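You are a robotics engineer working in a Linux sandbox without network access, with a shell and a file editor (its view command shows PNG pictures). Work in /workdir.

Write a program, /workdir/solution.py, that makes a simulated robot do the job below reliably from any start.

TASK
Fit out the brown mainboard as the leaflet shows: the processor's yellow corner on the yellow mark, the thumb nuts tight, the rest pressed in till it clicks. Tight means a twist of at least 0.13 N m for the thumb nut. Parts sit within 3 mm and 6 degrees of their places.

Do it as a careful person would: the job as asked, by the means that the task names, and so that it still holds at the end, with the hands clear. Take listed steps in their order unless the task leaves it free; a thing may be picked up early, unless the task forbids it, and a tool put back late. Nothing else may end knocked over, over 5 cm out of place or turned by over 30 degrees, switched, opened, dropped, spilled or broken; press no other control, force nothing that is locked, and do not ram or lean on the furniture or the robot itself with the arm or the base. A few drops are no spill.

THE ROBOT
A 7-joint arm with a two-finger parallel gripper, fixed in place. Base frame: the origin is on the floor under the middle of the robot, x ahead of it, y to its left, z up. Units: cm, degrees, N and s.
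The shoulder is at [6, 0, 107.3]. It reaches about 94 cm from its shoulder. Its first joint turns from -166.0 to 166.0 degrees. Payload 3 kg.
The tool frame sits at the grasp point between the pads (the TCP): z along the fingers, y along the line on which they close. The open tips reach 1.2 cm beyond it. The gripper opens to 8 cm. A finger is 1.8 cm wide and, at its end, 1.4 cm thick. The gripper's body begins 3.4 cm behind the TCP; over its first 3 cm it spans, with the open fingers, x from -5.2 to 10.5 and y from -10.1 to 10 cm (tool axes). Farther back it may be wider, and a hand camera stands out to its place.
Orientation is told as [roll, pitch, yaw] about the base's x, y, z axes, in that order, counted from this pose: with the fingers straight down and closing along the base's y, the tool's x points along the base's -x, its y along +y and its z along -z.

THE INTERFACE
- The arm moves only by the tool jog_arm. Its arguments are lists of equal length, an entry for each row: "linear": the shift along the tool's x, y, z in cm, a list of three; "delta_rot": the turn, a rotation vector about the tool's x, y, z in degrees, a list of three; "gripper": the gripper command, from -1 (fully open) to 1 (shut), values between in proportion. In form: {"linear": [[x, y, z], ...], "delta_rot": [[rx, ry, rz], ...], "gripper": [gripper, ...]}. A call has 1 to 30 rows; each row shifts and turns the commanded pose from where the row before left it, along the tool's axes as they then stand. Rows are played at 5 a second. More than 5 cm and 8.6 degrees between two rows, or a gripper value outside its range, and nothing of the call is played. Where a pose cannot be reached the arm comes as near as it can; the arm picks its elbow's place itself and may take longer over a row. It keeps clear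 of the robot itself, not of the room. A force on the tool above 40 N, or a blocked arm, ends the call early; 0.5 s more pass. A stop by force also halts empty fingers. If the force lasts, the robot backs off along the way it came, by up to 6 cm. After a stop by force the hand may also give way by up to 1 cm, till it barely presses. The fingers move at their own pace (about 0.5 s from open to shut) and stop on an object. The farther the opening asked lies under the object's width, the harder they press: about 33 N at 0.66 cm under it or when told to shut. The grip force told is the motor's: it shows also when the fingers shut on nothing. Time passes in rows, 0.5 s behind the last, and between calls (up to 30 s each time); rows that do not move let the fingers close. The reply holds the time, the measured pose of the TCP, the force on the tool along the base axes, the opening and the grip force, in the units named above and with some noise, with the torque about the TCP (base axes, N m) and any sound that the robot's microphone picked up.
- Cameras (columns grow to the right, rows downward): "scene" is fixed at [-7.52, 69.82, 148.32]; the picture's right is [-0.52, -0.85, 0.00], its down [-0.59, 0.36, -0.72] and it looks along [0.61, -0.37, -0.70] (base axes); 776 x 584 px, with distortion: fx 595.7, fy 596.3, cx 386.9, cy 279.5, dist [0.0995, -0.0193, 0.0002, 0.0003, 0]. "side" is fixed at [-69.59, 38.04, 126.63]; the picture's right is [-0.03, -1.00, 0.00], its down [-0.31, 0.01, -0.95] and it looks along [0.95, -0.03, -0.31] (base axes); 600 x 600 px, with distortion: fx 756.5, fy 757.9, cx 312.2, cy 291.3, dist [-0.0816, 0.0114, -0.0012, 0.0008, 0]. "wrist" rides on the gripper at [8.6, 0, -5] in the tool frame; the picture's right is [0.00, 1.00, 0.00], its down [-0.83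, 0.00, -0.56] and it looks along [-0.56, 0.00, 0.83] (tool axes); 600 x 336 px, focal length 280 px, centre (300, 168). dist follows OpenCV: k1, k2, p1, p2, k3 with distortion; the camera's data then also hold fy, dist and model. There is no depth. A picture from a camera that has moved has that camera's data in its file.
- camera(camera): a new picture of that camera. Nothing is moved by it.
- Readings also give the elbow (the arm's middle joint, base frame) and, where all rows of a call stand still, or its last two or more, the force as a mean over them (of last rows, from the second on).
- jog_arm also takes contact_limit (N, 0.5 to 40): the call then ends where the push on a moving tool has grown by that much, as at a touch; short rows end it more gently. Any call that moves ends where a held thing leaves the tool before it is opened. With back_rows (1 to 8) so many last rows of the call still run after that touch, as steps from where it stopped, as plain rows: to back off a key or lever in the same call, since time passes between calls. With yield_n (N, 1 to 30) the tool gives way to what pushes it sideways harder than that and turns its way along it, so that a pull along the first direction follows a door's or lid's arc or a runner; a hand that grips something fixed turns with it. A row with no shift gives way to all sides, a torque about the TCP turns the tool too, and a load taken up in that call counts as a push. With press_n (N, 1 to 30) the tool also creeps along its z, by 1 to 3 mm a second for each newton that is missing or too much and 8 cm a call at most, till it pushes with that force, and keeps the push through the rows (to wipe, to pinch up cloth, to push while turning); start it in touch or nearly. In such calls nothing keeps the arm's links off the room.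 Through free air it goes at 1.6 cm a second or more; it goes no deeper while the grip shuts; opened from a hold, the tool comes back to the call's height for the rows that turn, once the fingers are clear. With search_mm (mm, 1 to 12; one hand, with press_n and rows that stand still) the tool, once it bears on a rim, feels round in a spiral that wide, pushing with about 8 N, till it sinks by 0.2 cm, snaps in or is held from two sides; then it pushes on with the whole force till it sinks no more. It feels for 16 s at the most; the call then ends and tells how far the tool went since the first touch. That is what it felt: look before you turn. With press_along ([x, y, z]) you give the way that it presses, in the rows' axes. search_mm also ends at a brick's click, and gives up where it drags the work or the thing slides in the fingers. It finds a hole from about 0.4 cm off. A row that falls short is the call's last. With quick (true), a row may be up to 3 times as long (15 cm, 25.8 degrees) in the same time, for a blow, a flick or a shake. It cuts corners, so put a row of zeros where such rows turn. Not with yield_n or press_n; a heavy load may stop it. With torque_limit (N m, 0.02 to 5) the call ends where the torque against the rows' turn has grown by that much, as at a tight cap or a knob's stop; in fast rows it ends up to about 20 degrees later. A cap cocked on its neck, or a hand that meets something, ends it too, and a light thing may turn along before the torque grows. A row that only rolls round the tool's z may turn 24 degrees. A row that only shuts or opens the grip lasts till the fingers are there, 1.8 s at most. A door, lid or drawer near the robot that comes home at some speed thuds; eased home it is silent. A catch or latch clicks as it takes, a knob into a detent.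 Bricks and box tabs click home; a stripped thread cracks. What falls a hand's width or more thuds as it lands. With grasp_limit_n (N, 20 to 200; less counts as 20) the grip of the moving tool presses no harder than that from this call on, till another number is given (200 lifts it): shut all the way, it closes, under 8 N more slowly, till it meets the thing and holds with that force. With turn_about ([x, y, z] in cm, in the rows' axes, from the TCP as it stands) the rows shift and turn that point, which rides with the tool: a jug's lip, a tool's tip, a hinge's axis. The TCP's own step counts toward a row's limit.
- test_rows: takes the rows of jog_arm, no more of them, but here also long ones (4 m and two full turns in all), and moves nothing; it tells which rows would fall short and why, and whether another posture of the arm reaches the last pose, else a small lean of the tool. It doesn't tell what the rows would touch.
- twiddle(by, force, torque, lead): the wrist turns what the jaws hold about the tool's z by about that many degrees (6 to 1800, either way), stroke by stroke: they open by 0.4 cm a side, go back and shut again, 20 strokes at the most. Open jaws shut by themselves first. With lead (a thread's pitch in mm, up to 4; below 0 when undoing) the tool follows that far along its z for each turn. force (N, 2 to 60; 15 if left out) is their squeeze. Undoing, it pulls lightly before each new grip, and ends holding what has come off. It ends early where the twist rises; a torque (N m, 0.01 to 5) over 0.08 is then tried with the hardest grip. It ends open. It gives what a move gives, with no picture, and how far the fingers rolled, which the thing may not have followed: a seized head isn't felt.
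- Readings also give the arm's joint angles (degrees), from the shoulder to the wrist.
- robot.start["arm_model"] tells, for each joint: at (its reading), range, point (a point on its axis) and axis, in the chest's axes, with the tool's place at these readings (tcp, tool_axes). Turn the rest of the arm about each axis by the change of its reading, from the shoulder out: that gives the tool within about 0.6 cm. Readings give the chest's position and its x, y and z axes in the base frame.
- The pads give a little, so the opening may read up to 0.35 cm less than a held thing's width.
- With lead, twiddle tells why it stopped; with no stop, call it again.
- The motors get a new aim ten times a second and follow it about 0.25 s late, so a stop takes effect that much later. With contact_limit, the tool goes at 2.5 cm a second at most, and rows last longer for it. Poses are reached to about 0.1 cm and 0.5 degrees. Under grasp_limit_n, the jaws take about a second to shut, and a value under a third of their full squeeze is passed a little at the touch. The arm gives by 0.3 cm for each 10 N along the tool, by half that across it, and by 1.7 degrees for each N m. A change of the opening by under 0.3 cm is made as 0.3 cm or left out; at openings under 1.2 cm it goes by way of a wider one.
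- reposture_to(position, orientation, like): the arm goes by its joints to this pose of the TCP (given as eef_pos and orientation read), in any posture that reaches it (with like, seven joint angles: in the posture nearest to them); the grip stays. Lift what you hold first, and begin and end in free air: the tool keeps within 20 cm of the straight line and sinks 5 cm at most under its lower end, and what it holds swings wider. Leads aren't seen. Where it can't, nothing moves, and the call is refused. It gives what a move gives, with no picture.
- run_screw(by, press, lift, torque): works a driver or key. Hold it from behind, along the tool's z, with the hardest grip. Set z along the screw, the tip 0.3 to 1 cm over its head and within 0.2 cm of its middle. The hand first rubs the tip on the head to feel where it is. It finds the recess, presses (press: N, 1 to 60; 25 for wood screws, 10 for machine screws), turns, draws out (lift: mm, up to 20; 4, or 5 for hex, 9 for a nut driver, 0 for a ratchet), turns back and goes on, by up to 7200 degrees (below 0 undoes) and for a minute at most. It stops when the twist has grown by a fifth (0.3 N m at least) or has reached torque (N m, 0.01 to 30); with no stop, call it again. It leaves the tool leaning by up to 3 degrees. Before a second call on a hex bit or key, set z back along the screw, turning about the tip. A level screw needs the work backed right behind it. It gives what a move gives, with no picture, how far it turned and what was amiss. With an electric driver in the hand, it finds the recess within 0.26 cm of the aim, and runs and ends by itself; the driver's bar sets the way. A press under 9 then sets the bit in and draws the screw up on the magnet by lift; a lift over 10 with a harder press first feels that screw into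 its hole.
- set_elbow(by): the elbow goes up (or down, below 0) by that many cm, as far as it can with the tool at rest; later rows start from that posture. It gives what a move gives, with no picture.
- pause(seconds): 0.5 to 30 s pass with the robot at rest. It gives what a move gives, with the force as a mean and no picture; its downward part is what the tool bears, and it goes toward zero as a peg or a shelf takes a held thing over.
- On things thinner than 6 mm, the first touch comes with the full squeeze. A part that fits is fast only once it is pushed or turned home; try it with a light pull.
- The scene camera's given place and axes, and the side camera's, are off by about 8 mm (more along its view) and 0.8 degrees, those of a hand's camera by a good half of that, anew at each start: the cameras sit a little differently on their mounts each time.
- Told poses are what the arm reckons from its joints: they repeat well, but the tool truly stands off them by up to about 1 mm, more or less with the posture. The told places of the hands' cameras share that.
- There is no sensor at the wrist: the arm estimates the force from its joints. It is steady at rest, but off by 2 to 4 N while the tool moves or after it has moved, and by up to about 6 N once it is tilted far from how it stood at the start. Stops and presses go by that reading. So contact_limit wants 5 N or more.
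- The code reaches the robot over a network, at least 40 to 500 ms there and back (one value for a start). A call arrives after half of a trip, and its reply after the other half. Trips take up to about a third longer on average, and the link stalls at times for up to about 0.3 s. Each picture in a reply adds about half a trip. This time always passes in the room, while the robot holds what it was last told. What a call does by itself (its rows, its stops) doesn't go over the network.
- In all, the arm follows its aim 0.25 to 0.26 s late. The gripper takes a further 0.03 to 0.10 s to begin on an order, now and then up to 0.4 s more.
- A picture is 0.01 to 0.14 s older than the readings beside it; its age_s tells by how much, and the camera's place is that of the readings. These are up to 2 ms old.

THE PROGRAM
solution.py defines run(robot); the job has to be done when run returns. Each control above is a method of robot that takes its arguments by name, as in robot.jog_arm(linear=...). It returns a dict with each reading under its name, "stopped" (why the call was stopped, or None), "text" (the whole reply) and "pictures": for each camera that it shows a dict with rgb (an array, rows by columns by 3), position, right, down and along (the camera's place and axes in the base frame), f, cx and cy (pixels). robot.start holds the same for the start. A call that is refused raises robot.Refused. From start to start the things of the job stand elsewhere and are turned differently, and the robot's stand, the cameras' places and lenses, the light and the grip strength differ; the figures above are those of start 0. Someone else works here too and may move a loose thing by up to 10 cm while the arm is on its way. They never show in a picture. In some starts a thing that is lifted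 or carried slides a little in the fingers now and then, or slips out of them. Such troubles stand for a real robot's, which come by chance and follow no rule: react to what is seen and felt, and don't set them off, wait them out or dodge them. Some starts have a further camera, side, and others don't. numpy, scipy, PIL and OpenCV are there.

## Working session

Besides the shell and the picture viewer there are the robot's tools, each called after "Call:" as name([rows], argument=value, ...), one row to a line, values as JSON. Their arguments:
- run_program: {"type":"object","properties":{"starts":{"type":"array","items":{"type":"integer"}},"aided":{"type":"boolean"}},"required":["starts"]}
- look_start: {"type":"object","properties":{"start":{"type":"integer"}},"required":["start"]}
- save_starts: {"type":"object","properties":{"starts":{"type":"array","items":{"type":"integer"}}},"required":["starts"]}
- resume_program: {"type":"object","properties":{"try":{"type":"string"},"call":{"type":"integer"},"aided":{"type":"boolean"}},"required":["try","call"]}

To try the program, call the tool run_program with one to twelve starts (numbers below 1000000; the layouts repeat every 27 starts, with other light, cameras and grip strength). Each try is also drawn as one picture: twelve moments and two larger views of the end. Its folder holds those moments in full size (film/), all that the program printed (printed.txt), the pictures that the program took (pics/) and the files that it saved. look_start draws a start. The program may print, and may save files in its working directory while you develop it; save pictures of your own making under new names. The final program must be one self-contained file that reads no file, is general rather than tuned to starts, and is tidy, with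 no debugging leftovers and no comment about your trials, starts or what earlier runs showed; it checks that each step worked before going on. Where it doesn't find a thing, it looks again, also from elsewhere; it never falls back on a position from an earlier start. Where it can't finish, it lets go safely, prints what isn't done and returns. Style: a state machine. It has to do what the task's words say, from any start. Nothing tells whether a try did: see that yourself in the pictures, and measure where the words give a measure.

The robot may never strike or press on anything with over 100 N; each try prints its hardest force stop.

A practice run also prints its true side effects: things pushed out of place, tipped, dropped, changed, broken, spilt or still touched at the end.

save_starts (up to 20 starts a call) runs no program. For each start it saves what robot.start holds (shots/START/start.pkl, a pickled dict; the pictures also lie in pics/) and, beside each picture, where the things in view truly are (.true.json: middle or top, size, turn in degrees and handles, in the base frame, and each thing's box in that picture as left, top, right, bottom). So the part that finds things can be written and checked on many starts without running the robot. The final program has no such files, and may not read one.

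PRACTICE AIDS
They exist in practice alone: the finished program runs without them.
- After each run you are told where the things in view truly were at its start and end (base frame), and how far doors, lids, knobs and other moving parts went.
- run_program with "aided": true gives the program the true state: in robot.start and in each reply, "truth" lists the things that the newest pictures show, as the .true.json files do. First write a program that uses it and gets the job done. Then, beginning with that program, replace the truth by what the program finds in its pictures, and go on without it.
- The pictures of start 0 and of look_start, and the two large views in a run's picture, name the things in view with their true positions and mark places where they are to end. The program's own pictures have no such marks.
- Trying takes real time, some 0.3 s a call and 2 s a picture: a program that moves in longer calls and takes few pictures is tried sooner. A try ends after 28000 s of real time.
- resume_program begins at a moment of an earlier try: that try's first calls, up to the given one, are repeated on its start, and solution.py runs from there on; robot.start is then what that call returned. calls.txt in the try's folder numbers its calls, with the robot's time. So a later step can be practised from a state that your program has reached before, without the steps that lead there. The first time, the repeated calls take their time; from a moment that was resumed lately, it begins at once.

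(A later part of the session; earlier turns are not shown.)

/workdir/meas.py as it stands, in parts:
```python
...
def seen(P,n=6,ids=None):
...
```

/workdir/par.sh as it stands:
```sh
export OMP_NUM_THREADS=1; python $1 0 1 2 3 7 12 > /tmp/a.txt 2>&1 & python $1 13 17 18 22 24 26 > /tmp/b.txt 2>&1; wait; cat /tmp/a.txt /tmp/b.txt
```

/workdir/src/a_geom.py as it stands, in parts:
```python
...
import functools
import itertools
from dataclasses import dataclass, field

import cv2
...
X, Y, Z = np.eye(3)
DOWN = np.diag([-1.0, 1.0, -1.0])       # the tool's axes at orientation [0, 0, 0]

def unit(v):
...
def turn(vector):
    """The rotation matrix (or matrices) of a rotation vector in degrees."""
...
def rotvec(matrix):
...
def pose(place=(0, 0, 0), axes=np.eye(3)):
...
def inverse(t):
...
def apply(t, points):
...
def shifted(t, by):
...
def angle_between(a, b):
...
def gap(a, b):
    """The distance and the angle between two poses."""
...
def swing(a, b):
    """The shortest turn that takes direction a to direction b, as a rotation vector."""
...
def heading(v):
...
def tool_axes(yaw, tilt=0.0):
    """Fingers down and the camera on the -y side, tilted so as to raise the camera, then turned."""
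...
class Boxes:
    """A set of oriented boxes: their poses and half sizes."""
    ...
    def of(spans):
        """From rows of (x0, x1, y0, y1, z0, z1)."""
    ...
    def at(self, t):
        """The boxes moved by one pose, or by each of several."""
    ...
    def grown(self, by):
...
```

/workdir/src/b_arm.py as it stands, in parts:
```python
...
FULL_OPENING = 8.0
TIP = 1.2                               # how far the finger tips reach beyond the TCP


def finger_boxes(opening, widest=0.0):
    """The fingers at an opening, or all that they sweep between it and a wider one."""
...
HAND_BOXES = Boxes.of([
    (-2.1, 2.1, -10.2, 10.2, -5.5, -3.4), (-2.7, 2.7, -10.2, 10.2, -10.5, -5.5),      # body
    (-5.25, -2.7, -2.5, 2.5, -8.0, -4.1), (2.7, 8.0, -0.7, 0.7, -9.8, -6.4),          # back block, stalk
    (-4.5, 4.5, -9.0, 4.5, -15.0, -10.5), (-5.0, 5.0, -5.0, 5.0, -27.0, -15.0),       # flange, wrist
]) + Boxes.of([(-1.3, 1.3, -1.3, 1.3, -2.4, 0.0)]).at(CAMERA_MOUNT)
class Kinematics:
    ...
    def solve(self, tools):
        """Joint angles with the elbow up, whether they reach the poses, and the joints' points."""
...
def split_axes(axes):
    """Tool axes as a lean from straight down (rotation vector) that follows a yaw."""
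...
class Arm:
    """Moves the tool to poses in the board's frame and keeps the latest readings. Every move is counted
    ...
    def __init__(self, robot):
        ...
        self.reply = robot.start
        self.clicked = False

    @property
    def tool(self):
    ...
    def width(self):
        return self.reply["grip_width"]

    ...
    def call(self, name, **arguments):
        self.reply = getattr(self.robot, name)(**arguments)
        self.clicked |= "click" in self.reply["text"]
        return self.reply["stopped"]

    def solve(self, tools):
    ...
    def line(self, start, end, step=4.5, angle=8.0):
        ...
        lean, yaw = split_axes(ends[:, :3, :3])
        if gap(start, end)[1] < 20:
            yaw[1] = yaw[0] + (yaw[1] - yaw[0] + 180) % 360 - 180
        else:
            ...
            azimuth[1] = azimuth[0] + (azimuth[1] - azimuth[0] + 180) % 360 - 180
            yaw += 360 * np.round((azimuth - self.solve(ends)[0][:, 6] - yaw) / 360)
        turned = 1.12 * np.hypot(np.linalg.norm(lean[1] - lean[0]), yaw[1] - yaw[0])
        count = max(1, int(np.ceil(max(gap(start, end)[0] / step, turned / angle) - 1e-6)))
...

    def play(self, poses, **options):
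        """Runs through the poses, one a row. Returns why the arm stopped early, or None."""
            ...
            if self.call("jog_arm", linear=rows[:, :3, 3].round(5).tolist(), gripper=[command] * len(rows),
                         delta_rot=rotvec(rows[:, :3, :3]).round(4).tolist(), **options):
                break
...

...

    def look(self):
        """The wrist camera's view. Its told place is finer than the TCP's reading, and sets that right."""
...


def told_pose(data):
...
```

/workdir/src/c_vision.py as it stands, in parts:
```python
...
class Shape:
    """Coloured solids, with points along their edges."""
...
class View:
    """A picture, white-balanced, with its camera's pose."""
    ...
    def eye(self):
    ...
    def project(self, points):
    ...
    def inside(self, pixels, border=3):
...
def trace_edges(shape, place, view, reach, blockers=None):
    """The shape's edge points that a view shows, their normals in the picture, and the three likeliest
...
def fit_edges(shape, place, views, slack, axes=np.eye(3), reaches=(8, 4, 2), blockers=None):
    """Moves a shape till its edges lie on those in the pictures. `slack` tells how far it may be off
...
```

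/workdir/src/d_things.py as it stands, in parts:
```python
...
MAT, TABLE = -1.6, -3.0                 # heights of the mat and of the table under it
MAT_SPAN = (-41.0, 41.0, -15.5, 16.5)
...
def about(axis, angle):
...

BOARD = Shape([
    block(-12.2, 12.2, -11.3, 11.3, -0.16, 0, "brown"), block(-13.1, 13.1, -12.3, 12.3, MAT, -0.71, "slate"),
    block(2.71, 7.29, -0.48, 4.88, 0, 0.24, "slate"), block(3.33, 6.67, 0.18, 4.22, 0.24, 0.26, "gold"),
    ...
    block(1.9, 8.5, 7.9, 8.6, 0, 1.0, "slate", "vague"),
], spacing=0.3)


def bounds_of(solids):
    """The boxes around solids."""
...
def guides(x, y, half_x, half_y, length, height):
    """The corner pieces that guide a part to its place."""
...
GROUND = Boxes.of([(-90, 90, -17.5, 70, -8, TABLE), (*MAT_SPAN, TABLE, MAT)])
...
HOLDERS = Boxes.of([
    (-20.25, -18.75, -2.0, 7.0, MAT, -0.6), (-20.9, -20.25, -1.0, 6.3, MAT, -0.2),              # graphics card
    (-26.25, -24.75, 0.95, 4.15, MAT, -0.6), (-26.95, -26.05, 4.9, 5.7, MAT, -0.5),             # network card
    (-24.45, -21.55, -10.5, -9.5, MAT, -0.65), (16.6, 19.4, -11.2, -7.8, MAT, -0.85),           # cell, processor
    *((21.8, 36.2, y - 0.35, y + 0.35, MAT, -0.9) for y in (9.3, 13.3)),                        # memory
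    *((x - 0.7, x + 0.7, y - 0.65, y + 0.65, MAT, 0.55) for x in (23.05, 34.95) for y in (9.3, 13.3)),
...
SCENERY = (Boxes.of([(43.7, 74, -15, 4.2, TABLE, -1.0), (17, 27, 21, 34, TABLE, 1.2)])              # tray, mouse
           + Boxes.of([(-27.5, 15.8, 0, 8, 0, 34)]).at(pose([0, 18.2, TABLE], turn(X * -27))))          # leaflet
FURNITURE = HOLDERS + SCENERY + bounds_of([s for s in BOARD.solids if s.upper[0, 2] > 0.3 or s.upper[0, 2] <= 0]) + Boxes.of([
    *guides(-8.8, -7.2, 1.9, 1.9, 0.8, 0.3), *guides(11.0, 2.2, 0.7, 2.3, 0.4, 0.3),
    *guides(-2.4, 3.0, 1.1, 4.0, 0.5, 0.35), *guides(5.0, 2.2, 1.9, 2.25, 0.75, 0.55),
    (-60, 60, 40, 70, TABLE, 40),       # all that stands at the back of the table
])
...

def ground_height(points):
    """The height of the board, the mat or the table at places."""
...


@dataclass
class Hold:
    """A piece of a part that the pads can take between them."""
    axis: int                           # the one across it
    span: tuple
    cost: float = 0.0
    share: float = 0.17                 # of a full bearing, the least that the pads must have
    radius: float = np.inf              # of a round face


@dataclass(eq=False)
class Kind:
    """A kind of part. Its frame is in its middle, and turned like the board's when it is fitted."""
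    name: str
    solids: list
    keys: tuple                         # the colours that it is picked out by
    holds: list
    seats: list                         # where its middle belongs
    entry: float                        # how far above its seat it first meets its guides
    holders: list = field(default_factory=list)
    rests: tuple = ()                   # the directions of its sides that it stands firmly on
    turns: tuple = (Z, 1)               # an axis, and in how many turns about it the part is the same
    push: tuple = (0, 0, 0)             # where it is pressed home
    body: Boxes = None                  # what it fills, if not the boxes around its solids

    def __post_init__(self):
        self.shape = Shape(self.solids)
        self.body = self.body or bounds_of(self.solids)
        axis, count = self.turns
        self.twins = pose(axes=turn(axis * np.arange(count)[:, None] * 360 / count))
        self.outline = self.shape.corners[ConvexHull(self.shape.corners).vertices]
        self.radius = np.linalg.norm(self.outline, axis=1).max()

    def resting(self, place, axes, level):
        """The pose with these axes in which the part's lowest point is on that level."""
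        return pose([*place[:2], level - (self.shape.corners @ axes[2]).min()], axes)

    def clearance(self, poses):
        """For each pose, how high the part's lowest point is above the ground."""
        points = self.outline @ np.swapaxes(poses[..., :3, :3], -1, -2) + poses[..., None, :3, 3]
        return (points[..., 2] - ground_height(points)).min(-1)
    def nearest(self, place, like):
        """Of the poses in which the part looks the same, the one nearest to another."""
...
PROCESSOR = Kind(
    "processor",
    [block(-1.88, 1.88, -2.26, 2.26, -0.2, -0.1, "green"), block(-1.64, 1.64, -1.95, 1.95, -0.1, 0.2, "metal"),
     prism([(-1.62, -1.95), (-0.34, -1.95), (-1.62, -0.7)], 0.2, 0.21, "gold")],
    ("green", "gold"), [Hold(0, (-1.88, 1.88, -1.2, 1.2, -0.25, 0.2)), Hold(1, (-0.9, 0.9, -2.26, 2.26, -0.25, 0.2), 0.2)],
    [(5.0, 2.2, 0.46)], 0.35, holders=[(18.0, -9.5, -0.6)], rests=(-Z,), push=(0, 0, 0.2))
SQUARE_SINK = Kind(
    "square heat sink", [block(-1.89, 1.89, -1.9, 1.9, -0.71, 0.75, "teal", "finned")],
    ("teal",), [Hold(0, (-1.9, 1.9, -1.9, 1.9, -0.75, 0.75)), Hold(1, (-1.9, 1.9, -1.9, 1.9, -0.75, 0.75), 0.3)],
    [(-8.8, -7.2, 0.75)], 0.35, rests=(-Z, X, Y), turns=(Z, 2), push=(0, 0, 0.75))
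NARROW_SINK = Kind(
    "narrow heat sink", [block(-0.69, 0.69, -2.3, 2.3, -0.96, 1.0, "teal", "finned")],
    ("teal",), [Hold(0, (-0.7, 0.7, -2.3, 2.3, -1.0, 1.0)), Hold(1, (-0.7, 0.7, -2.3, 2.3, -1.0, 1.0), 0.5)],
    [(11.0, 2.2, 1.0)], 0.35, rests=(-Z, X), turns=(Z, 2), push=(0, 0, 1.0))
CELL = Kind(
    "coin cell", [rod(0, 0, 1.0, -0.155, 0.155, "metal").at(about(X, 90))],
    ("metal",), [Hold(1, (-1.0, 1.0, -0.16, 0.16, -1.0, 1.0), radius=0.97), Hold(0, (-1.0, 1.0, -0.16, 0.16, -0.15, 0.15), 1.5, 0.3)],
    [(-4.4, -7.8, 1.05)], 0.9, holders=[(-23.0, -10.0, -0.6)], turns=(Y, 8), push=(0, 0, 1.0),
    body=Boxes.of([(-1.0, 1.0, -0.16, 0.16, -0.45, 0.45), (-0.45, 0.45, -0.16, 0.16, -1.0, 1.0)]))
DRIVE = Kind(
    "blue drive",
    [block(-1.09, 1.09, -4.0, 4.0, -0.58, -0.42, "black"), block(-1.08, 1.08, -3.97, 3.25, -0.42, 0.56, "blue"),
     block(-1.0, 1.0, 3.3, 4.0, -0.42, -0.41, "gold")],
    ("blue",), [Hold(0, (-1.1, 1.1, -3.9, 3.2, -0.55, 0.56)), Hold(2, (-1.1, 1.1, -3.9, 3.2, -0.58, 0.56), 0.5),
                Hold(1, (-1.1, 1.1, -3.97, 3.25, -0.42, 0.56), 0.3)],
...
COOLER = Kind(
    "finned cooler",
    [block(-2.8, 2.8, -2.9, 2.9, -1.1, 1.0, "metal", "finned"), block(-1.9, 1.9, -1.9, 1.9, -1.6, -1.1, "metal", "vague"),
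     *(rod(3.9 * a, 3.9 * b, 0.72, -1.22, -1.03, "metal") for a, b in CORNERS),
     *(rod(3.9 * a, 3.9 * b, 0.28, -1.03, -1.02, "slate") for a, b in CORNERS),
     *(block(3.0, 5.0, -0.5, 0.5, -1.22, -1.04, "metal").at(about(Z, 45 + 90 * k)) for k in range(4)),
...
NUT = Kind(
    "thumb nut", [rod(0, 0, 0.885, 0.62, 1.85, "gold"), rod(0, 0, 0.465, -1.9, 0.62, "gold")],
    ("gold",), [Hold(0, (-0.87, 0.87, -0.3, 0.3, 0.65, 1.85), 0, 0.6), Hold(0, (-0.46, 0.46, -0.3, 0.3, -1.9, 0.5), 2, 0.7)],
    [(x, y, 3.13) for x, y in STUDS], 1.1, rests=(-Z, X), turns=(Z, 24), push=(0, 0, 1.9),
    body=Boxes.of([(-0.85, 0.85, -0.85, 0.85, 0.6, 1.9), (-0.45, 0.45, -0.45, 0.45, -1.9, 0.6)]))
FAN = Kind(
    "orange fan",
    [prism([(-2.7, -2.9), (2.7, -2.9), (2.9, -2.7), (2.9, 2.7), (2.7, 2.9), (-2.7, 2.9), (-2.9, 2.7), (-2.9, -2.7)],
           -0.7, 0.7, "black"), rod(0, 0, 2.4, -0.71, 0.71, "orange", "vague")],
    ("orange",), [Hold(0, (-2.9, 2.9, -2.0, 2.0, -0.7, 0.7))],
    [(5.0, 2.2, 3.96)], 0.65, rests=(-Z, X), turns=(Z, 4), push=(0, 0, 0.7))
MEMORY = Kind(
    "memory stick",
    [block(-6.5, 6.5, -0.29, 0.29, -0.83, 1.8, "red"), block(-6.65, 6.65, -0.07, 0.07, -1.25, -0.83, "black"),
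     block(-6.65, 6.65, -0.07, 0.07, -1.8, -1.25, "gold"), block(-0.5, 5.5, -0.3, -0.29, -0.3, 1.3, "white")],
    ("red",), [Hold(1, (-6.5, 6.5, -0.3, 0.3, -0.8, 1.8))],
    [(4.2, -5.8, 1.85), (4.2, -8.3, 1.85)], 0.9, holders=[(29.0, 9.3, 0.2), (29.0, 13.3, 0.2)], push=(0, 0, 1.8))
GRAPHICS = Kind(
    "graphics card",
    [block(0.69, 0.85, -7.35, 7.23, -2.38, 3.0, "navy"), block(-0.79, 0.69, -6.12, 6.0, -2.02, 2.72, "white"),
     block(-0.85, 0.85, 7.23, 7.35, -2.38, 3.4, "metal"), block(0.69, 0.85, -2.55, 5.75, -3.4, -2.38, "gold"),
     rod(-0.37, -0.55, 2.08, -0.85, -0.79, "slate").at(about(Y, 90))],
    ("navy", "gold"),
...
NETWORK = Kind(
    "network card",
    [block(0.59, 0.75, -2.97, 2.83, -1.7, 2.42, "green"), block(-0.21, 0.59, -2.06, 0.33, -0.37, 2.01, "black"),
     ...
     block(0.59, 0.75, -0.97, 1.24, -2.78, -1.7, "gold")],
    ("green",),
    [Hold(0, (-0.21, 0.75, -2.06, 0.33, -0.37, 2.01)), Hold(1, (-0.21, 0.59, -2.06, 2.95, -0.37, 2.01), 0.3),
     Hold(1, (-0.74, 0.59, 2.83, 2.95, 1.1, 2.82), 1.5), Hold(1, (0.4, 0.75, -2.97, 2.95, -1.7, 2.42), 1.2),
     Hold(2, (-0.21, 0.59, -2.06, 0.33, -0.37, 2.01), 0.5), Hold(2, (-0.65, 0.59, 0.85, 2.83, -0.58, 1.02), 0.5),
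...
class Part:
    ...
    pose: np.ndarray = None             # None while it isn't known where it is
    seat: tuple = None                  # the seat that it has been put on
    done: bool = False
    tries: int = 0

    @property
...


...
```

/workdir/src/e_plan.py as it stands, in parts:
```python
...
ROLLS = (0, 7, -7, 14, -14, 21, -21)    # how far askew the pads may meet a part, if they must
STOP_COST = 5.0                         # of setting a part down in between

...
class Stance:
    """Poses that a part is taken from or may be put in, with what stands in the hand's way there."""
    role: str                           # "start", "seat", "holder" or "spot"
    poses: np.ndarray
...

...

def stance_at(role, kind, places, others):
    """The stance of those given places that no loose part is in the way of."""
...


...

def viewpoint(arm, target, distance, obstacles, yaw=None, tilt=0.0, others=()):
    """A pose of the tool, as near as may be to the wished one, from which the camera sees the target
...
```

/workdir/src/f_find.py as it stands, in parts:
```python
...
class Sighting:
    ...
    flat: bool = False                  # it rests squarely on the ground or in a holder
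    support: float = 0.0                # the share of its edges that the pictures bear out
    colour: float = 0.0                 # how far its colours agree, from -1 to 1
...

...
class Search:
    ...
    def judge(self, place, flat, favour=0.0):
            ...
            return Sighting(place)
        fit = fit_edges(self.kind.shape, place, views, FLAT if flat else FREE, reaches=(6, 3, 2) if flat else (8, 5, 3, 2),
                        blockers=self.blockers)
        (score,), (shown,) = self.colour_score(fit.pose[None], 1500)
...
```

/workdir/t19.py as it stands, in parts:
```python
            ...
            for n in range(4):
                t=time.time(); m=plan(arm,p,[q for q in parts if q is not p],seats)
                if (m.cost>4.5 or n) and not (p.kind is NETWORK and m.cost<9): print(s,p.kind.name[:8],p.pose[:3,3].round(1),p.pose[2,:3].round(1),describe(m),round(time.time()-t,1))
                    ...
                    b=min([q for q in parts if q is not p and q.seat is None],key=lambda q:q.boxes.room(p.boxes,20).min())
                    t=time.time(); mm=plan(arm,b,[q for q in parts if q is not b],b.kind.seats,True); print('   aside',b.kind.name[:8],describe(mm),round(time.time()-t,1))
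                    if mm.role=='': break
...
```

```bash
cd /workdir; python - <<'EOF'
s=open('src/b_arm.py').read()
s=s.replace('''        self.clicked = False

''','''        self.clicked = False            # a click has been heard since this was last cleared

''',1)
s=s.replace('''        self.reply = getattr(self.robot, name)(**arguments)
        self.clicked |= "click" in self.reply["text"]
        return self.reply["stopped"]
''','''        """Returns why the call was stopped or refused, or None."""
        try:
            self.reply = getattr(self.robot, name)(**arguments)
        except self.robot.Refused as refusal:
            return f"refused: {refusal}"
        self.clicked |= bool(re.search("heard:.*(snap|click)", self.reply["text"]))
        return self.reply["stopped"]
''')
s=s.replace('''        if gap(start, end)[1] < 20:
''','''        if gap(start, end)[1] < 20 and np.linalg.norm((start - end)[:2, 3]) < 8:
''')
s=s.replace('''            yaw += 360 * np.round((azimuth - self.solve(ends)[0][:, 6] - yaw) / 360)
''','''            rolls = self.solve(ends)[0][:, 6]
            if gap(start, self.tool)[1] < 1:
                rolls[0] = self.reply["joint angles"][6]
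            yaw += 360 * np.round((azimuth - rolls - yaw) / 360)
''')
a=s.index('    def play('); b=s.index('    def look(')
s=s[:a]+'''    def play(self, poses, openings=None, **options):
        """Runs through the poses, one a row. Returns why the arm stopped early, or None."""
        poses = np.array([self.tool] + poses)
        steps = inverse(poses[:-1]) @ poses[1:]
        commands = np.clip(1 - 2 * np.array(openings or [self.opening] * len(steps)) / FULL_OPENING, -1, 1)
        for rows in np.split(np.arange(len(steps)), range(30, len(steps), 30)):
            stopped = self.call("jog_arm", linear=steps[rows, :3, 3].round(5).tolist(), gripper=commands[rows].tolist(),
                                delta_rot=rotvec(steps[rows, :3, :3]).round(4).tolist(), **options)
            if stopped:
                return stopped
        return None

    def move(self, end, step=4.5, **options):
        return self.play(self.line(self.tool, end, step) + [end], **options)

    def shift(self, by, step=4.5, **options):
        return self.move(shifted(self.tool, by), step, **options)

    def set_fingers(self, opening):
        self.opening = opening
        return self.play([self.tool] * 2)

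    def push(self, most):
        """Presses straight down in small steps, giving way sideways, till a click comes or the force is spent."""
        for _ in range(16):
            force = self.force
            if self.clicked or force[2] > most:
                break
            self.shift(np.r_[SIDE_GIVE * force[:2], -np.clip(0.02 * (most + 3 - force[2]), 0.08, 0.25)])

    def ease(self):
        """Takes the load off the tool, so that it doesn't spring when it lets go."""
        for _ in range(4):
            if np.linalg.norm(self.force) > 6:
                self.shift(self.force * [SIDE_GIVE, SIDE_GIVE, AXIAL_GIVE])

'''+s[b:]
s=s.replace('''reach beyond the TCP
''','''reach beyond the TCP
SIDE_GIVE, AXIAL_GIVE = 0.012, 0.022    # a little less than the arm gives for each newton
''',1)
open('src/b_arm.py','w').write(s)

s=open('src/a_geom.py').read()
s=s.replace("import itertools\n","import itertools\nimport re\n")
open('src/a_geom.py','w').write(s)

s=open('src/d_things.py').read()
s=s.replace("BOARD = Shape([\n","BOARD_SOLIDS = [\n").replace("], spacing=0.3)\n","]\n")
a=s.index('FURNITURE = HOLDERS'); b=s.index('def ground_height')
s=s[:a]+'''FURNITURE = HOLDERS + SCENERY + Boxes.of([(-60, 60, 40, 70, TABLE, 40)])    # with all at the back of the table
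FIXED = GROUND + FURNITURE
BOARD = Shape(BOARD_SOLIDS, spacing=0.3)
BOARD_BOXES = bounds_of([solid for solid in BOARD_SOLIDS if not 0 < solid.upper[0, 2] < 0.3]) + Boxes.of([
    *guides(-8.8, -7.2, 1.9, 1.9, 0.8, 0.3), *guides(11.0, 2.2, 0.7, 2.3, 0.4, 0.3),
    *guides(-2.4, 3.0, 1.1, 4.0, 0.5, 0.35), *guides(5.0, 2.2, 1.9, 2.25, 0.75, 0.55)])


'''+s[b:]
s=s.replace("rests=(-Z, X), turns=(Z, 24)","rests=(-Z, Y), turns=(Z, 24)")
s=s.replace("""     Hold(1, (-0.74, 0.59, 2.83, 2.95, 1.1, 2.82), 1.5), Hold(1, (0.4,""","""     Hold(1, (0.4,""")
s=s.replace('''    seat: tuple = None                  # the seat that it has been put on
    done: bool = False
    tries: int = 0
''','''    flat: bool = True                   # it rests squarely on the ground or in a holder
    views: list = field(default_factory=list)   # those that it was last found in
    examined: bool = False              # they were taken from near by
    seat: tuple = None                  # the seat that it has been put on
    done: bool = False
    moved_aside: bool = False
    setbacks: int = 0
''')
open('src/d_things.py','w').write(s)

s=open('src/e_plan.py').read()
a=s.index('def stance_at('); b=s.index('def viewpoint(')
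s=s[:a]+'''@dataclass
class Planner:
    """Plans the moves of one part among the others."""
    arm: Arm
    part: Part
    others: list
    board: np.ndarray                   # the board's pose
    aside: bool = False                 # the part is only to be put out of the way

    def __post_init__(self):
        self.kind = self.part.kind
        self.standing = boxes_of(self.others, FURNITURE + BOARD_BOXES.at(self.board))
        self.obstacles = self.standing + GROUND

    def stance_at(self, role, places):
        """The stance of those given places that no loose part lies over."""
        free = []
        for place in places:
            over = [other for other in self.others if other.pose is not None and other.seat is None
                    and (role == "seat" or other.pose[2, 3] > place[2, 3])]
            rising = shifted(np.array([place] * 3), np.outer([0.3, 1.5, 3], Z))
            if least_room(self.kind.body, rising, boxes_of(over), 1).min() > -0.08:
                free.append(place)
        poses = (np.reshape(free, (-1, 1, 4, 4)) @ self.kind.twins).reshape(-1, 4, 4)
        turned = 3 - np.sum(poses[:, :3, :3] * self.part.pose[:3, :3], (1, 2))
        return Stance(role, poses, 0.1 * turned * (self.kind is COOLER), self.obstacles)

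    def spots(self, rest):
        """The stance of free spots on the mat, or on the table beside it, where the part can stand on that side."""
        kind = self.kind
        axes = turn(swing(rest, -Z))
        spots = np.array([(x, y) for x in np.r_[-53:-16:2.0, 17:38:2.0] for y in np.arange(-13, 12, 2.0)])
        poses = np.array([[kind.resting(spot, turn(Z * yaw) @ axes, level) for yaw in range(0, 360, 30)]
                          for spot, level in zip(spots, ground_height(spots))])
        corners = np.einsum("syij,cj->syci", poses[..., :2, :3], kind.body.corners()) + poses[..., None, :2, 3]
        level = np.all((ground_height(corners) == ground_height(spots)[:, None, None]) & (corners[..., 1] > MAT_SPAN[2]), 2)
        room = least_room(kind.body, poses.reshape(-1, 4, 4), self.standing, 4).reshape(level.shape)
        away = np.linalg.norm(spots - self.part.pose[:2, 3], axis=1)
        cost = (0.15 * np.abs(away - 14) if self.aside else 0.03 * away) + 0.8 * (ground_height(spots) < MAT)
        cost = np.where(level & (room > 1.0), cost[:, None] + 0.25 * (4 - room), np.inf)
        score, kept = np.minimum(cost, 5).mean(1) - 0.6 * (spots[:, 1] < -12), []
        while len(kept) < 8 and score.min() < 4.3:
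            kept.append(np.argmin(score))
            score[np.linalg.norm(spots - spots[kept[-1]], axis=1) < 6] = np.inf
        good = np.isfinite(cost[kept])
        poses = poses[kept][good]
        height = poses[:, 2, 3] - ground_height(poses[:, :3, 3])
        return Stance("spot", poses, cost[kept][good] + 2 * height * self.aside, self.obstacles)

    def next_move(self, seats, stops_allowed=True):
        """The part's next move towards one of the seats, by way of up to two stops. Its cost is that of the whole way."""
        arm, kind = self.arm, self.kind
        start = self.stance_at("start", [self.part.pose])
        last = dataclasses.replace(self, others=[]) if self.aside else self
        goal = last.stance_at("seat", [self.board @ pose(seat) for seat in seats])

        @functools.cache
        def stops():
            """The stances for stops, each with the cost of the way on from its poses."""
            found = [self.spots(rest) for rest in kind.rests if stops_allowed]
            return [(stop, costs_of(link(arm, kind, stop, goal)[0])) for stop in found if len(stop.poses)]

        @functools.cache
        def longer_way(k):
            """The cost of the way on from the poses of a stop, by one more stop."""
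            first = stops()[k][0]
            ways = [costs_of(link(arm, kind, first, second)[0]) + STOP_COST + onward.min()
                    for second, onward in stops() if second is not first and np.isfinite(onward).any()]
            return np.min(ways + [stops()[k][1]], 0)

        best = Move(np.inf)
        for start.roll in ROLLS if len(start.poses) and len(goal.poses) else ():
            if not self.aside:
                best = min(link(arm, kind, start, goal)[0] + [best], key=lambda move: move.cost)
            for k, (stop, onward) in enumerate(stops() if best.cost > STOP_COST + 4.5 else ()):
                moves = link(arm, kind, start, stop)[1]
                costs = costs_of(moves) + STOP_COST
                if np.isfinite(costs).any() and not np.isfinite(costs + onward).any():
                    onward = longer_way(k)
                costs += 0.3 * np.minimum(onward, 50) if self.aside else onward
                if costs.min() < best.cost:
                    best = dataclasses.replace(moves[costs.argmin()], cost=costs.min())
            if np.isfinite(best.cost) and start.roll <= 0:
                break
        return best


def way_out(tool, opening, part, obstacles):
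    """The shift that takes the open hand clear of a part: back along the fingers if there is room, else up."""
    lengths = np.arange(0.5, 12.1, 0.5)
    hand = HAND_BOXES + finger_boxes(opening)
    around = obstacles + part
    enough = min(least_room(hand, tool[None], around, 1)[0], 0.25) - 0.1
    for way in (-tool[:3, 2], unit(retreat(tool) - tool[:3, 2]), retreat(tool)):
        tools = shifted(np.array([tool] * len(lengths)), np.outer(lengths, way))
        clear = (least_room(finger_boxes(0, opening), tools, part, 1) > 0.9) & (lengths >= HOVER)
        count = np.argmax(clear) + 1 if clear.any() else len(lengths)
        if least_room(hand, tools[:count], around, 1).min() > enough:
            break
    return way * lengths[count - 1]


def route(arm, end, obstacles, load=None):
    """Poses that take the hand, and the boxes that it carries, over the obstacles to a pose; or None."""
    start = arm.tool
    boxes = HAND_BOXES + finger_boxes(min(arm.width, arm.opening) if load is None else arm.width, arm.opening)
    boxes = boxes if load is None else boxes + load
    needed = np.clip(least_room(boxes, np.array([start, end]), obstacles, 1).min() - 0.1, 0.3, 0.9)
    lowest = min(start[2, 3], end[2, 3])
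    for detour in (0.0, 12.0, 24.0):
        for height in lowest + np.array([0, 1.5, 3, 5, 7.5, 10, 14, 19]):
            points = [shifted(t, Z * max(height - t[2, 3], 0)) for t in (start, end)]
            if detour:
                middle = arm.line(*points, 1.0, 2.0)
                middle = middle[len(middle) // 2]
                inward = (arm.shoulder - middle[:3, 3]) * [1, 1, 0]
                points.insert(1, shifted(middle, unit(inward) * detour * np.sign(np.linalg.norm(inward) - 50)))
            over = np.array([p for a, b in zip(points, points[1:]) for p in arm.line(a, b, 1.5, 4.0)])
            from_ends = np.min([np.linalg.norm(over[:, :2, 3] - t[:2, 3], axis=1) for t in (start, end)], 0)
            wanted = np.minimum((needed if height == lowest else 1.0) + 0.15 * from_ends, 1.8)
            if np.any(least_room(boxes, over, obstacles, 2) < wanted):
                continue
            points = [start] + points + [end]
            path = [p for a, b in zip(points, points[1:]) if max(gap(a, b)) > 1e-6 for p in arm.line(a, b) + [b]]
            if not path or np.isfinite(arm_cost(arm, np.array(path[len(path) // 6:]), obstacles)).all():
                return path + [end]
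    return None


def upright_over(arm, point, opening, obstacles):
    """The pose of the tool, fingers down and the TCP at a point, that has the most room; None if none has any."""
    tools = pose(point, np.array([tool_axes(yaw) for yaw in range(0, 360, 15)]))
    room = least_room(HAND_BOXES + finger_boxes(opening), tools, obstacles, 1)
    costs = np.where(room > 0.05, arm_cost(arm, tools, obstacles) - room, np.inf)
    return tools[costs.argmin()] if np.isfinite(costs.min()) else None


'''+s[b:]
s=s.replace('''STOP_COST = 5.0 ''','''HOVER = 4.0                             # how far from a grasp, at least, the hand takes its last look
STOP_COST = 5.0 ''')
s=s.replace('# "start", "seat", "holder" or "spot"','# "start", "seat" or "spot"')
open('src/e_plan.py','w').write(s)

s=open('src/f_find.py').read()
s=s.replace('''        fit = fit_edges(self.kind.shape, place, views, FLAT if flat else FREE, reaches=(6, 3, 2) if flat else (8, 5, 3, 2),
                        blockers=self.blockers)''','''        reach = np.clip(150 / np.linalg.norm(views[0].eye - place[:3, 3]), 6 if flat else 8, 12).round()
        fit = fit_edges(self.kind.shape, place, views, FLAT if flat else FREE, reaches=(reach, 5, 3, 2), blockers=self.blockers)''')
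open('src/f_find.py','w').write(s)

s=open('t19.py').read()
s=s.replace("plan(arm,p,[q for q in parts if q is not p],seats)","Planner(arm,p,[q for q in parts if q is not p],np.eye(4)).next_move(seats)").replace("plan(arm,b,[q for q in parts if q is not b],b.kind.seats,True)","Planner(arm,b,[q for q in parts if q is not b],np.eye(4),True).next_move(b.kind.seats)")
open('t19.py','w').write(s)
EOF
cat > src/g_job.py <<'EOF'


# ---------------------------------------------------------------------------------------------
# The job, as a state machine
# ---------------------------------------------------------------------------------------------

TOUCH = 7.0                             # the force at which a careful move stops, in N
FIRM = 28.0                             # the hardest push that a part is given
PATIENCE = 7                            # how many setbacks a part may have
CLUTTER = Boxes.of([(-50, 46, -17, 17, TABLE, 5.4)])    # what parts may fill while they are not found
LAID = {PROCESSOR: 0.2, COOLER: 0.25, NUT: 0.72}        # parts without a click: how far above their seats they may stop
EASIEST_FIRST = [FAN, MEMORY, DRIVE, COOLER, SQUARE_SINK, NARROW_SINK, GRAPHICS, NETWORK, PROCESSOR, NUT, CELL]

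# Views as (x, y) aimed at, distance, yaw and tilt.
TOUR = [((0, 0), 28, 0, 20), ((-8, 2), 17, -80, -20), ((-7, 3), 17, 0, 40), ((6, 0), 16, 0, -25),
        ((8, 0), 17, 80, -20), ((6, -3), 17, 170, 10)]
SURVEY = [((22, -1), 26, 90, 15), ((29, -1), 33, 0, 20), ((35, -1), 26, -90, 20),
          ((-25, -1), 26, -90, 15), ((-32, -1), 33, 0, 20), ((-37, -1), 26, 90, 20)]
SWEEP = [((x, y), 27, None, 15) for x, y in ((-46, -6), (-44, 10), (-28, 8), (-26, -8), (-6, -6), (-4, 10), (10, 8),
                                             (12, -8), (28, -8), (26, 10), (40, 8), (42, -6))]


class Job:
    """Each state is a method that does one step, checks it, and returns the state to go on with."""

    def __init__(self, robot):
        self.robot, self.arm = robot, Arm(robot)
        self.parts = [Part(kind) for step in STEPS for kind in step for _ in kind.seats]
        self.board = np.eye(4)          # where the board is now
        self.part = None                # the part being worked on
        self.move = None                # the move planned for it
        self.grasp = None               # the tool in its frame while it is held
        self.clue = None                # a point near which it is looked for
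        self.jams = 0                   # how often it has stuck on its way in, in this move

    def run(self):
        state = self.find_board
        while state:
            log("==", state.__name__, self.part.kind.name if self.part else "")
            state = state()

    # Moving

    @property
    def others(self):
        return [part for part in self.parts if part is not self.part]

    def obstacles(self, parts):
        return boxes_of(parts, FIXED + BOARD_BOXES.at(self.board))

    def surroundings(self):
        """All that the hand has to keep clear of on its way."""
        parts = self.parts if self.grasp is None else self.others
        unknown = self.grasp is None and any(part.pose is None for part in parts)
        return self.obstacles(parts) + CLUTTER if unknown and self.move is None else self.obstacles(parts)

    def travel(self, end):
        """Takes the hand, and what it holds, over everything to a pose. True if it got there."""
        load = None if self.grasp is None else self.part.kind.body.at(inverse(self.grasp))
        path = route(self.arm, end, self.surroundings(), load)
        stopped = "no route" if path is None else self.arm.play(path)
        if stopped or gap(self.arm.tool, end)[0] > 1: log("travel failed", stopped, end, self.arm.tool)
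        return not stopped and gap(self.arm.tool, end)[0] < 1

    def descend(self, end, way):
        """Comes in on a pose in stages, each of which corrects the one before. True if it got there."""
        for distance in (2.0, 0.8, 0.0):
            if self.arm.move(shifted(end, unit(way) * distance), contact_limit=TOUCH):
                break
        return gap(self.arm.tool, end)[0] < 0.3

    def let_go(self, place):
        """Opens the fingers round the part, which stands in that pose, and backs away from it."""
        arm = self.arm
        arm.ease()
        arm.set_fingers(openings(arm.width + 0.1)[1])
        self.part.pose, self.grasp = place, None
        arm.shift(way_out(arm.tool, arm.opening, self.part.boxes, self.obstacles(self.others)), 1.5)

    # Looking

    def view_of(self, target, distance, yaw=None, tilt=0.0, others=()):
        """A list with a new view of the target, or an empty one."""
        self.move, self.arm.opening = None, FULL_OPENING
        end = viewpoint(self.arm, target, distance, self.surroundings(), yaw, tilt, others)
        return [self.arm.look()] if end is not None and self.travel(end) else []

    def views_from(self, wishes):
        return [view for aim, *wish in wishes for view in self.view_of(np.array([*aim, 0.0]), *wish)]

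    def views_around(self, target, distance, count):
        views = []
        for _ in range(count):
            views += self.view_of(target, distance, others=views)
        return views

    def sight(self, views, hints=()):
        """The likeliest sighting of the part; it may also be in a free holder."""
        kind = self.part.kind
        taken = [other.pose for other in self.others if other.kind is kind and other.pose is not None]
        free = [pose(place) for place in kind.holders if all(gap(pose(place), other)[0] > 1 for other in taken)]
        sighting = Search(kind, views, self.others).best([*hints, *(Sighting(place, True) for place in free)])
        log("sight", sighting, view=views, shape=kind.shape)
        return sighting

    def note(self, sighting, views, examined):
        """Takes a sighting for the part's place if it is sure, which is returned."""
        part = self.part
        part.pose, self.clue = sighting.pose if sighting.sure else None, sighting.pose[:3, 3]
        part.flat, part.views, part.examined, part.seat = sighting.flat, views, examined, None
        return sighting.sure

    def board_in(self, view, place):
        """The board's pose as a view has it, with the part in that place; None if it isn't about where it was."""
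        blockers = boxes_of(self.others + [Part(self.part.kind, place)]).grown(0.15)
        fits = [fit_edges(BOARD, self.board, [view], slack, reaches=reaches, blockers=blockers) for slack, reaches in
                (([0.12, 0.12, 0.12, 0.05, 0.05, 0.1], (4, 2)), ([0.6, 0.6, 0.1, 0.05, 0.05, 2], (20, 12, 6, 3, 2)))]
        fit = fits[1] if fits[1].support > fits[0].support + 0.1 else fits[0]
        log("board", fit, self.board, fits[0].support, fits[1].support, view=view, shape=BOARD)
        if fit.support < 0.3 and fit.count > 100:
            return None
        if fit is fits[1] or gap(fit.pose, self.board)[0] > 0.2:
            self.shift_board(fit.pose)
        return fit.pose

    def shift_board(self, place):
        """Takes note that the board, with all that is on it, has slid to a pose."""
        place = pose(place[:3, 3] * [1, 1, 0], turn(Z * heading(place[:3, 0])))
        for part in self.parts:
            if part.seat is not None:
                part.pose = place @ inverse(self.board) @ part.pose
        self.board = place

    def check_grasp(self, view):
        """Measures how the part sits in the fingers, where it may have slid or turned. True if it is there."""
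        arm, kind, tool = self.arm, self.part.kind, self.arm.tool
        if arm.width < max(0.1, self.move.width - 0.5):
            return False
        down = -retreat(tool) @ tool[:3, :3]
        roll = 0.5 + abs(self.move.roll)
        tries = [(np.eye(4), [0.15, 0.08, 0.15, 0.3, 0.3, 0.3], 0.06)]
        for slide, angle in itertools.product((0, 0.5, 1.1), (0, 9, -9, 20, -20)):
            change = pose(0.5 * Z + slide * down) @ about(Y, angle) @ pose(-0.5 * Z)
            tries.append((change, [0.3, 0.08, 0.3, roll, 6, 0.5], -0.02 * slide - 0.001 * abs(angle)))
        fits = [fit_edges(kind.shape, tool @ change @ inverse(self.grasp), [view], slack, tool[:3, :3], (8, 4, 2))
                for change, slack, _ in tries]
        fit = fits[np.argmax([f.support * f.count / (f.count + 5) + favour for f, (*_, favour) in zip(fits, tries)])]
        log("in hand", fit, tool @ inverse(self.grasp), fits.index(fit) if 0 else [f is fit for f in fits].index(True), fits[0].support, arm.width, view=view, shape=kind.shape)
        if fit.support > 0.3:
            self.grasp = inverse(fit.pose) @ tool
        return True

    def setback(self, state):
        """Counts a step that didn't work, and goes on with that state while there is patience left."""
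        self.part.setbacks += 1
        return state if self.part.setbacks <= PATIENCE else self.give_up

    # States: finding things

    def find_board(self):
        """Spots the board in the scene camera's picture, and then from above."""
        arm = self.arm
        for _ in range(2):
            data = self.robot.camera(camera="scene")["pictures"]["scene"]
            for guess in spot_board(View(data, told_pose(data)), (45, 0), 70, np.arange(69.0, 82, 3))[:3]:
                arm.frame = shifted(guess, 4 * Z)
                for view in self.view_of(0 * Z, 32, 0, 20):
                    view.pose = arm.frame @ view.pose
                    near = spot_board(view, guess[:3, 3], 28, guess[2, 3] + np.arange(-7.5, 8, 1.5))[0]
                    view.pose = inverse(near) @ view.pose
                    arm.gains = white_balance([view])
                    view.image *= arm.gains
                    fit = fit_edges(BOARD, self.board, [view], [2, 2, 2, 0.02, 0.02, 3], reaches=(16, 12, 8, 4, 2))
                    log("board", fit)
                    if fit.support > 0.45:
                        arm.frame = near @ fit.pose
                        return self.calibrate
        return self.give_up

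    def calibrate(self):
        """Measures the board's pose and the wrist camera's true place from several sides."""
        arm = self.arm
        views = self.views_from(TOUR)
        if len(views) < 3:
            return self.give_up
        fit = fit_edges(BOARD, self.board, views, [2, 2, 2, 0.02, 0.02, 3] + [0.5] * 6, reaches=(16, 12, 8, 4, 2, 2))
        log("calibrated", fit, len(views), fit.mount[:3, 3], rotvec(fit.mount[:3, :3]))
        arm.frame, arm.mount = arm.frame @ fit.pose, arm.mount @ fit.mount
        return self.survey if fit.support > 0.4 else self.give_up

    def survey(self):
        """Finds the parts on both sides of the board."""
        views = self.views_from(SURVEY)
        for self.part in sorted(self.parts, key=lambda part: EASIEST_FIRST.index(part.kind)):
            self.note(self.sight(views), views, False)
        for self.part in self.parts:
            if self.part.pose is None:
                self.look_closely(self.sight(self.part.views), self.part.views)
        return self.choose

    def look_closely(self, sighting, views):
        """Checks a sighting from near by. True if the part is found."""
        views = self.views_around(sighting.pose[:3, 3], 13 + self.part.kind.radius, 2) + views
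        return self.note(self.sight(views, [sighting]), views, True)

    def examine(self):
        """Measures a part that doesn't rest squarely."""
        found = self.look_closely(Sighting(self.part.pose, self.part.flat), self.part.views)
        return self.choose if found else self.setback(self.search)

    def search(self):
        """Looks for the part near the clue, and then all over the bench."""
        self.part.pose = self.part.seat = None
        for place in ([] if self.clue is None else [self.clue]) + [None]:
            views = self.views_from(SWEEP) if place is None else self.views_around(place * [1, 1, 0], 25, 3)
            if self.look_closely(self.sight(views), views):
                return self.choose
        return self.setback(self.uncover)

    def uncover(self):
        """Puts aside a part that leans on something, as that may be the one that is missing."""
        leaning = [part for part in self.others if part.pose is not None and part.seat is None and not part.flat]
        return self.put_aside(sorted(leaning, key=lambda part: -part.kind.radius))

    def refind_board(self):
        """Finds the board again after it has been moved."""
        views = self.views_around(self.board[:3, 3], 30, 2)
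        blockers = boxes_of([part for part in self.parts if part.seat is None])
        guesses = [self.board] + [guess for view in views for guess in spot_board(view, self.board[:3, 3], 30, [0.0])[:1]]
        fits = [fit_edges(BOARD, guess, views, [2, 2, 0.05, 0.02, 0.02, 4], reaches=(12, 8, 4, 2), blockers=blockers)
                for guess in guesses if views]
        if fits:
            self.shift_board(max(fits, key=lambda fit: fit.support).pose)
        return self.choose

    # States: planning

    def free_seats(self, kind):
        return [seat for seat in kind.seats if all(other.seat != seat for other in self.others)]

    def plan(self, others, aside=False):
        move = Planner(self.arm, self.part, others, self.board, aside).next_move(self.free_seats(self.part.kind))
        log("plan", self.part.kind.name, move)
        return move

    def choose(self):
        """Picks the next part in the leaflet's order, and plans its move."""
        steps = [[part for part in self.parts if part.kind in step and not part.done] for step in STEPS]
        waiting = next(filter(None, steps), None)
        if waiting is None:
            return self.finish
        waiting.sort(key=lambda part: (part.pose is None, part.kind.name != waiting[0].kind.name if 0 else steps_rank(part.kind),
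                                       0 if part.pose is None else np.linalg.norm(part.pose[:3, 3] - self.arm.shoulder)))
        for self.part in waiting:
            part = self.part
            if part.pose is None:
                self.clue = np.array(part.kind.holders[0]) if part.kind.holders else None
                return self.search
            if not part.flat and not part.examined:
                return self.examine
            self.move = self.plan(self.others)
            if np.isfinite(self.move.cost):
                return self.approach
        return self.setback(self.make_room)

    def make_room(self):
        """Puts aside a loose part that is in the way of the one whose turn it is."""
        part = self.part
        needed = part.boxes + part.kind.body.at(self.board @ pose(self.free_seats(part.kind)))
        distances = {other: other.boxes.room(needed, 12).min() for other in self.others
                     if other.pose is not None and other.seat is None and other.kind.rests}
        near = sorted((other for other in distances if distances[other] < 12), key=distances.get)
        for other in near[:3]:
            if np.isfinite(self.plan([p for p in self.others if p is not other]).cost):
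                return self.put_aside([other] + near)
        return self.put_aside(near) if part.examined else self.examine

    def put_aside(self, parts):
        """Plans a move out of the way for the first of these parts that has one."""
        for self.part in [part for part in parts if not part.moved_aside]:
            part = self.part
            if part.flat or part.examined or self.look_closely(Sighting(part.pose), part.views):
                self.move = self.plan(self.others, aside=True)
                if np.isfinite(self.move.cost):
                    return self.approach
        return self.give_up

    # States: moving a part

    def approach(self):
        """Goes to just short of the grasp, and makes sure that the part is where it was seen."""
        arm, part, move = self.arm, self.part, self.move
        arm.opening = openings(move.width, move.roll)[0]
        if not self.travel(shifted(move.tool, way_out(move.tool, arm.opening, part.boxes, self.obstacles(self.others)))):
            return self.setback(self.examine)
        view = arm.look()
        here = Search(part.kind, [view], self.others).judge(part.pose, part.flat)
        log("hover", here, part.pose, view=view, shape=part.kind.shape)
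        self.clue = part.pose[:3, 3]
        if not here.sure and not (part.examined and here.support + here.colour > 0.6):
            return self.setback(self.search)
        best = Search(part.kind, [view] + part.views, self.others).best([here])
        place = part.kind.nearest(best.pose, move.start)
        log("hover2", best, part.pose)
        if gap(place, move.start)[0] > 0.6 or gap(place, move.start)[1] > 12:
            self.note(best, [view] + part.views, False)
            return self.setback(self.search if part.pose is None else self.examine)
        if part.flat:
            place = part.kind.nearest(here.pose, move.start)
        part.pose = move.start = self.true_to(place, move.start)
        return self.take

    def true_to(self, place, planned):
        """A measured pose, but for a round part without the turn about its axis, which tells nothing."""
        axis, count = self.part.kind.turns
        if count < 8:
            return place
        return pose(place[:3, 3], turn(swing(planned[:3, :3] @ axis, place[:3, :3] @ axis)) @ planned[:3, :3])

    def take(self):
        """Takes the part and lifts it."""
        arm, part, move = self.arm, self.part, self.move
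        hover = arm.tool
        if self.descend(move.tool, (hover - move.tool)[:3, 3]):
            arm.set_fingers(0.0)
            log("shut", arm.width, move.width, arm.force, inverse(move.tool) @ arm.tool)
            if abs(arm.width - move.width) < 0.45 + abs(move.roll) / 25 and arm.width > 0.1:
                grasp = inverse(move.start) @ arm.tool @ rolled(-move.roll)
                self.grasp = grasp @ pose(Y * (inverse(grasp) @ move.grasp)[1, 3])
                part.seat, self.jams = None, 0
                arm.shift(2.5 * Z, 0.8)
                return self.carry
            arm.set_fingers(openings(move.width, move.roll)[0])
        log("missed", inverse(move.tool) @ arm.tool, arm.force)
        arm.move(hover)
        return self.setback(self.search)

    def carry(self):
        """Brings the part over its goal, and measures both there."""
        arm, part, move = self.arm, self.part, self.move
        entry = part.kind.entry if move.role == "seat" else 0.0
        arrived = arm.width > 0.1 and self.travel(shifted(move.end, Z * (entry + 1.5)) @ self.grasp)
        view = arm.look()
        planned = arm.tool @ inverse(self.grasp)
        if not self.check_grasp(view):
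            return self.dropped
        self.grasp = inverse(self.true_to(arm.tool @ inverse(self.grasp), planned)) @ arm.tool
        if not arrived:
            arm.shift(2 * Z)
            return self.setback(self.carry)
        distance, angle = gap(arm.tool @ inverse(self.grasp), planned)
        if distance > 0.5 or angle > 5:
            return self.setback(self.carry if self.hand_fits() else self.take_back)
        if move.role != "seat":
            return self.set_down
        seat = self.seat_at(move.end)
        twin = inverse(self.board @ pose(seat)) @ move.end
        board = self.board_in(view, arm.tool @ inverse(self.grasp))
        if board is None:
            return self.setback(self.take_back)
        move.end = board @ pose(seat) @ part.kind.nearest(np.eye(4), twin)
        return self.insert

    def seat_at(self, place):
        return min(self.part.kind.seats, key=lambda seat: np.linalg.norm(apply(self.board, seat) - place[:3, 3]))

    def hand_fits(self):
        """Whether the hand can bring the part to its goal as it holds it now."""
        tools, obstacles = (self.move.end @ self.grasp)[None], self.obstacles(self.others)
        room = least_room(HAND_BOXES + finger_boxes(self.arm.width, self.arm.width + 0.7), tools, obstacles, 1)
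        return room[0] > -0.1 and np.isfinite(arm_cost(self.arm, tools, obstacles)[0])

    def take_back(self):
        """Turns the move into one that puts the part back where it was."""
        self.move.end, self.move.role = self.move.start, "start"
        return self.carry

    def dropped(self):
        """The fingers are empty: the part is to be looked for under them."""
        self.clue, self.grasp = self.arm.tool[:3, 3], None
        return self.setback(self.search)

    def height(self):
        """How far the held part is above its goal."""
        return (self.arm.tool @ inverse(self.grasp) - self.move.end)[2, 3]

    def lower(self, entry):
        """Lowers the part towards its goal till it meets something."""
        tool = self.move.end @ self.grasp
        for height in (entry + 0.8, entry + 0.25, -0.35):
            if self.arm.move(shifted(tool, Z * height), 0.2 if height < 0 else 1.0, contact_limit=TOUCH):
                break
        log("lowered", inverse(self.move.end) @ self.arm.tool @ inverse(self.grasp), self.arm.force, self.arm.clicked)

    def set_down(self):
        """Stands the part on the mat, and sees how it has come to rest."""
        part, move = self.part, self.move
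        self.lower(0.0)
        if self.arm.width < 0.1:
            return self.dropped
        self.let_go(move.end)
        part.moved_aside = True
        views = [self.arm.look()]
        found = self.note(Search(part.kind, views, self.others).judge(move.end, True), views, False)
        if move.role == "start":
            return self.refind_board
        return self.choose if found else self.search

    def insert(self):
        """Sets the part into its seat, and presses it home if it is of those that click."""
        arm, kind = self.arm, self.part.kind
        arm.clicked = False
        self.lower(kind.entry)
        if self.jams and not arm.clicked and self.height() > LAID.get(kind, 0.2):
            arm.play([arm.tool] * 30, press_n=10, search_mm=2 + self.jams, press_along=(-arm.tool[2, :3]).tolist())
            log("felt", arm.reply["text"][-200:], self.height())
        if kind not in LAID:
            arm.push(FIRM)
        log("pushed", inverse(self.move.end) @ arm.tool @ inverse(self.grasp), arm.force, arm.clicked)
        if arm.width < 0.1:
            return self.dropped
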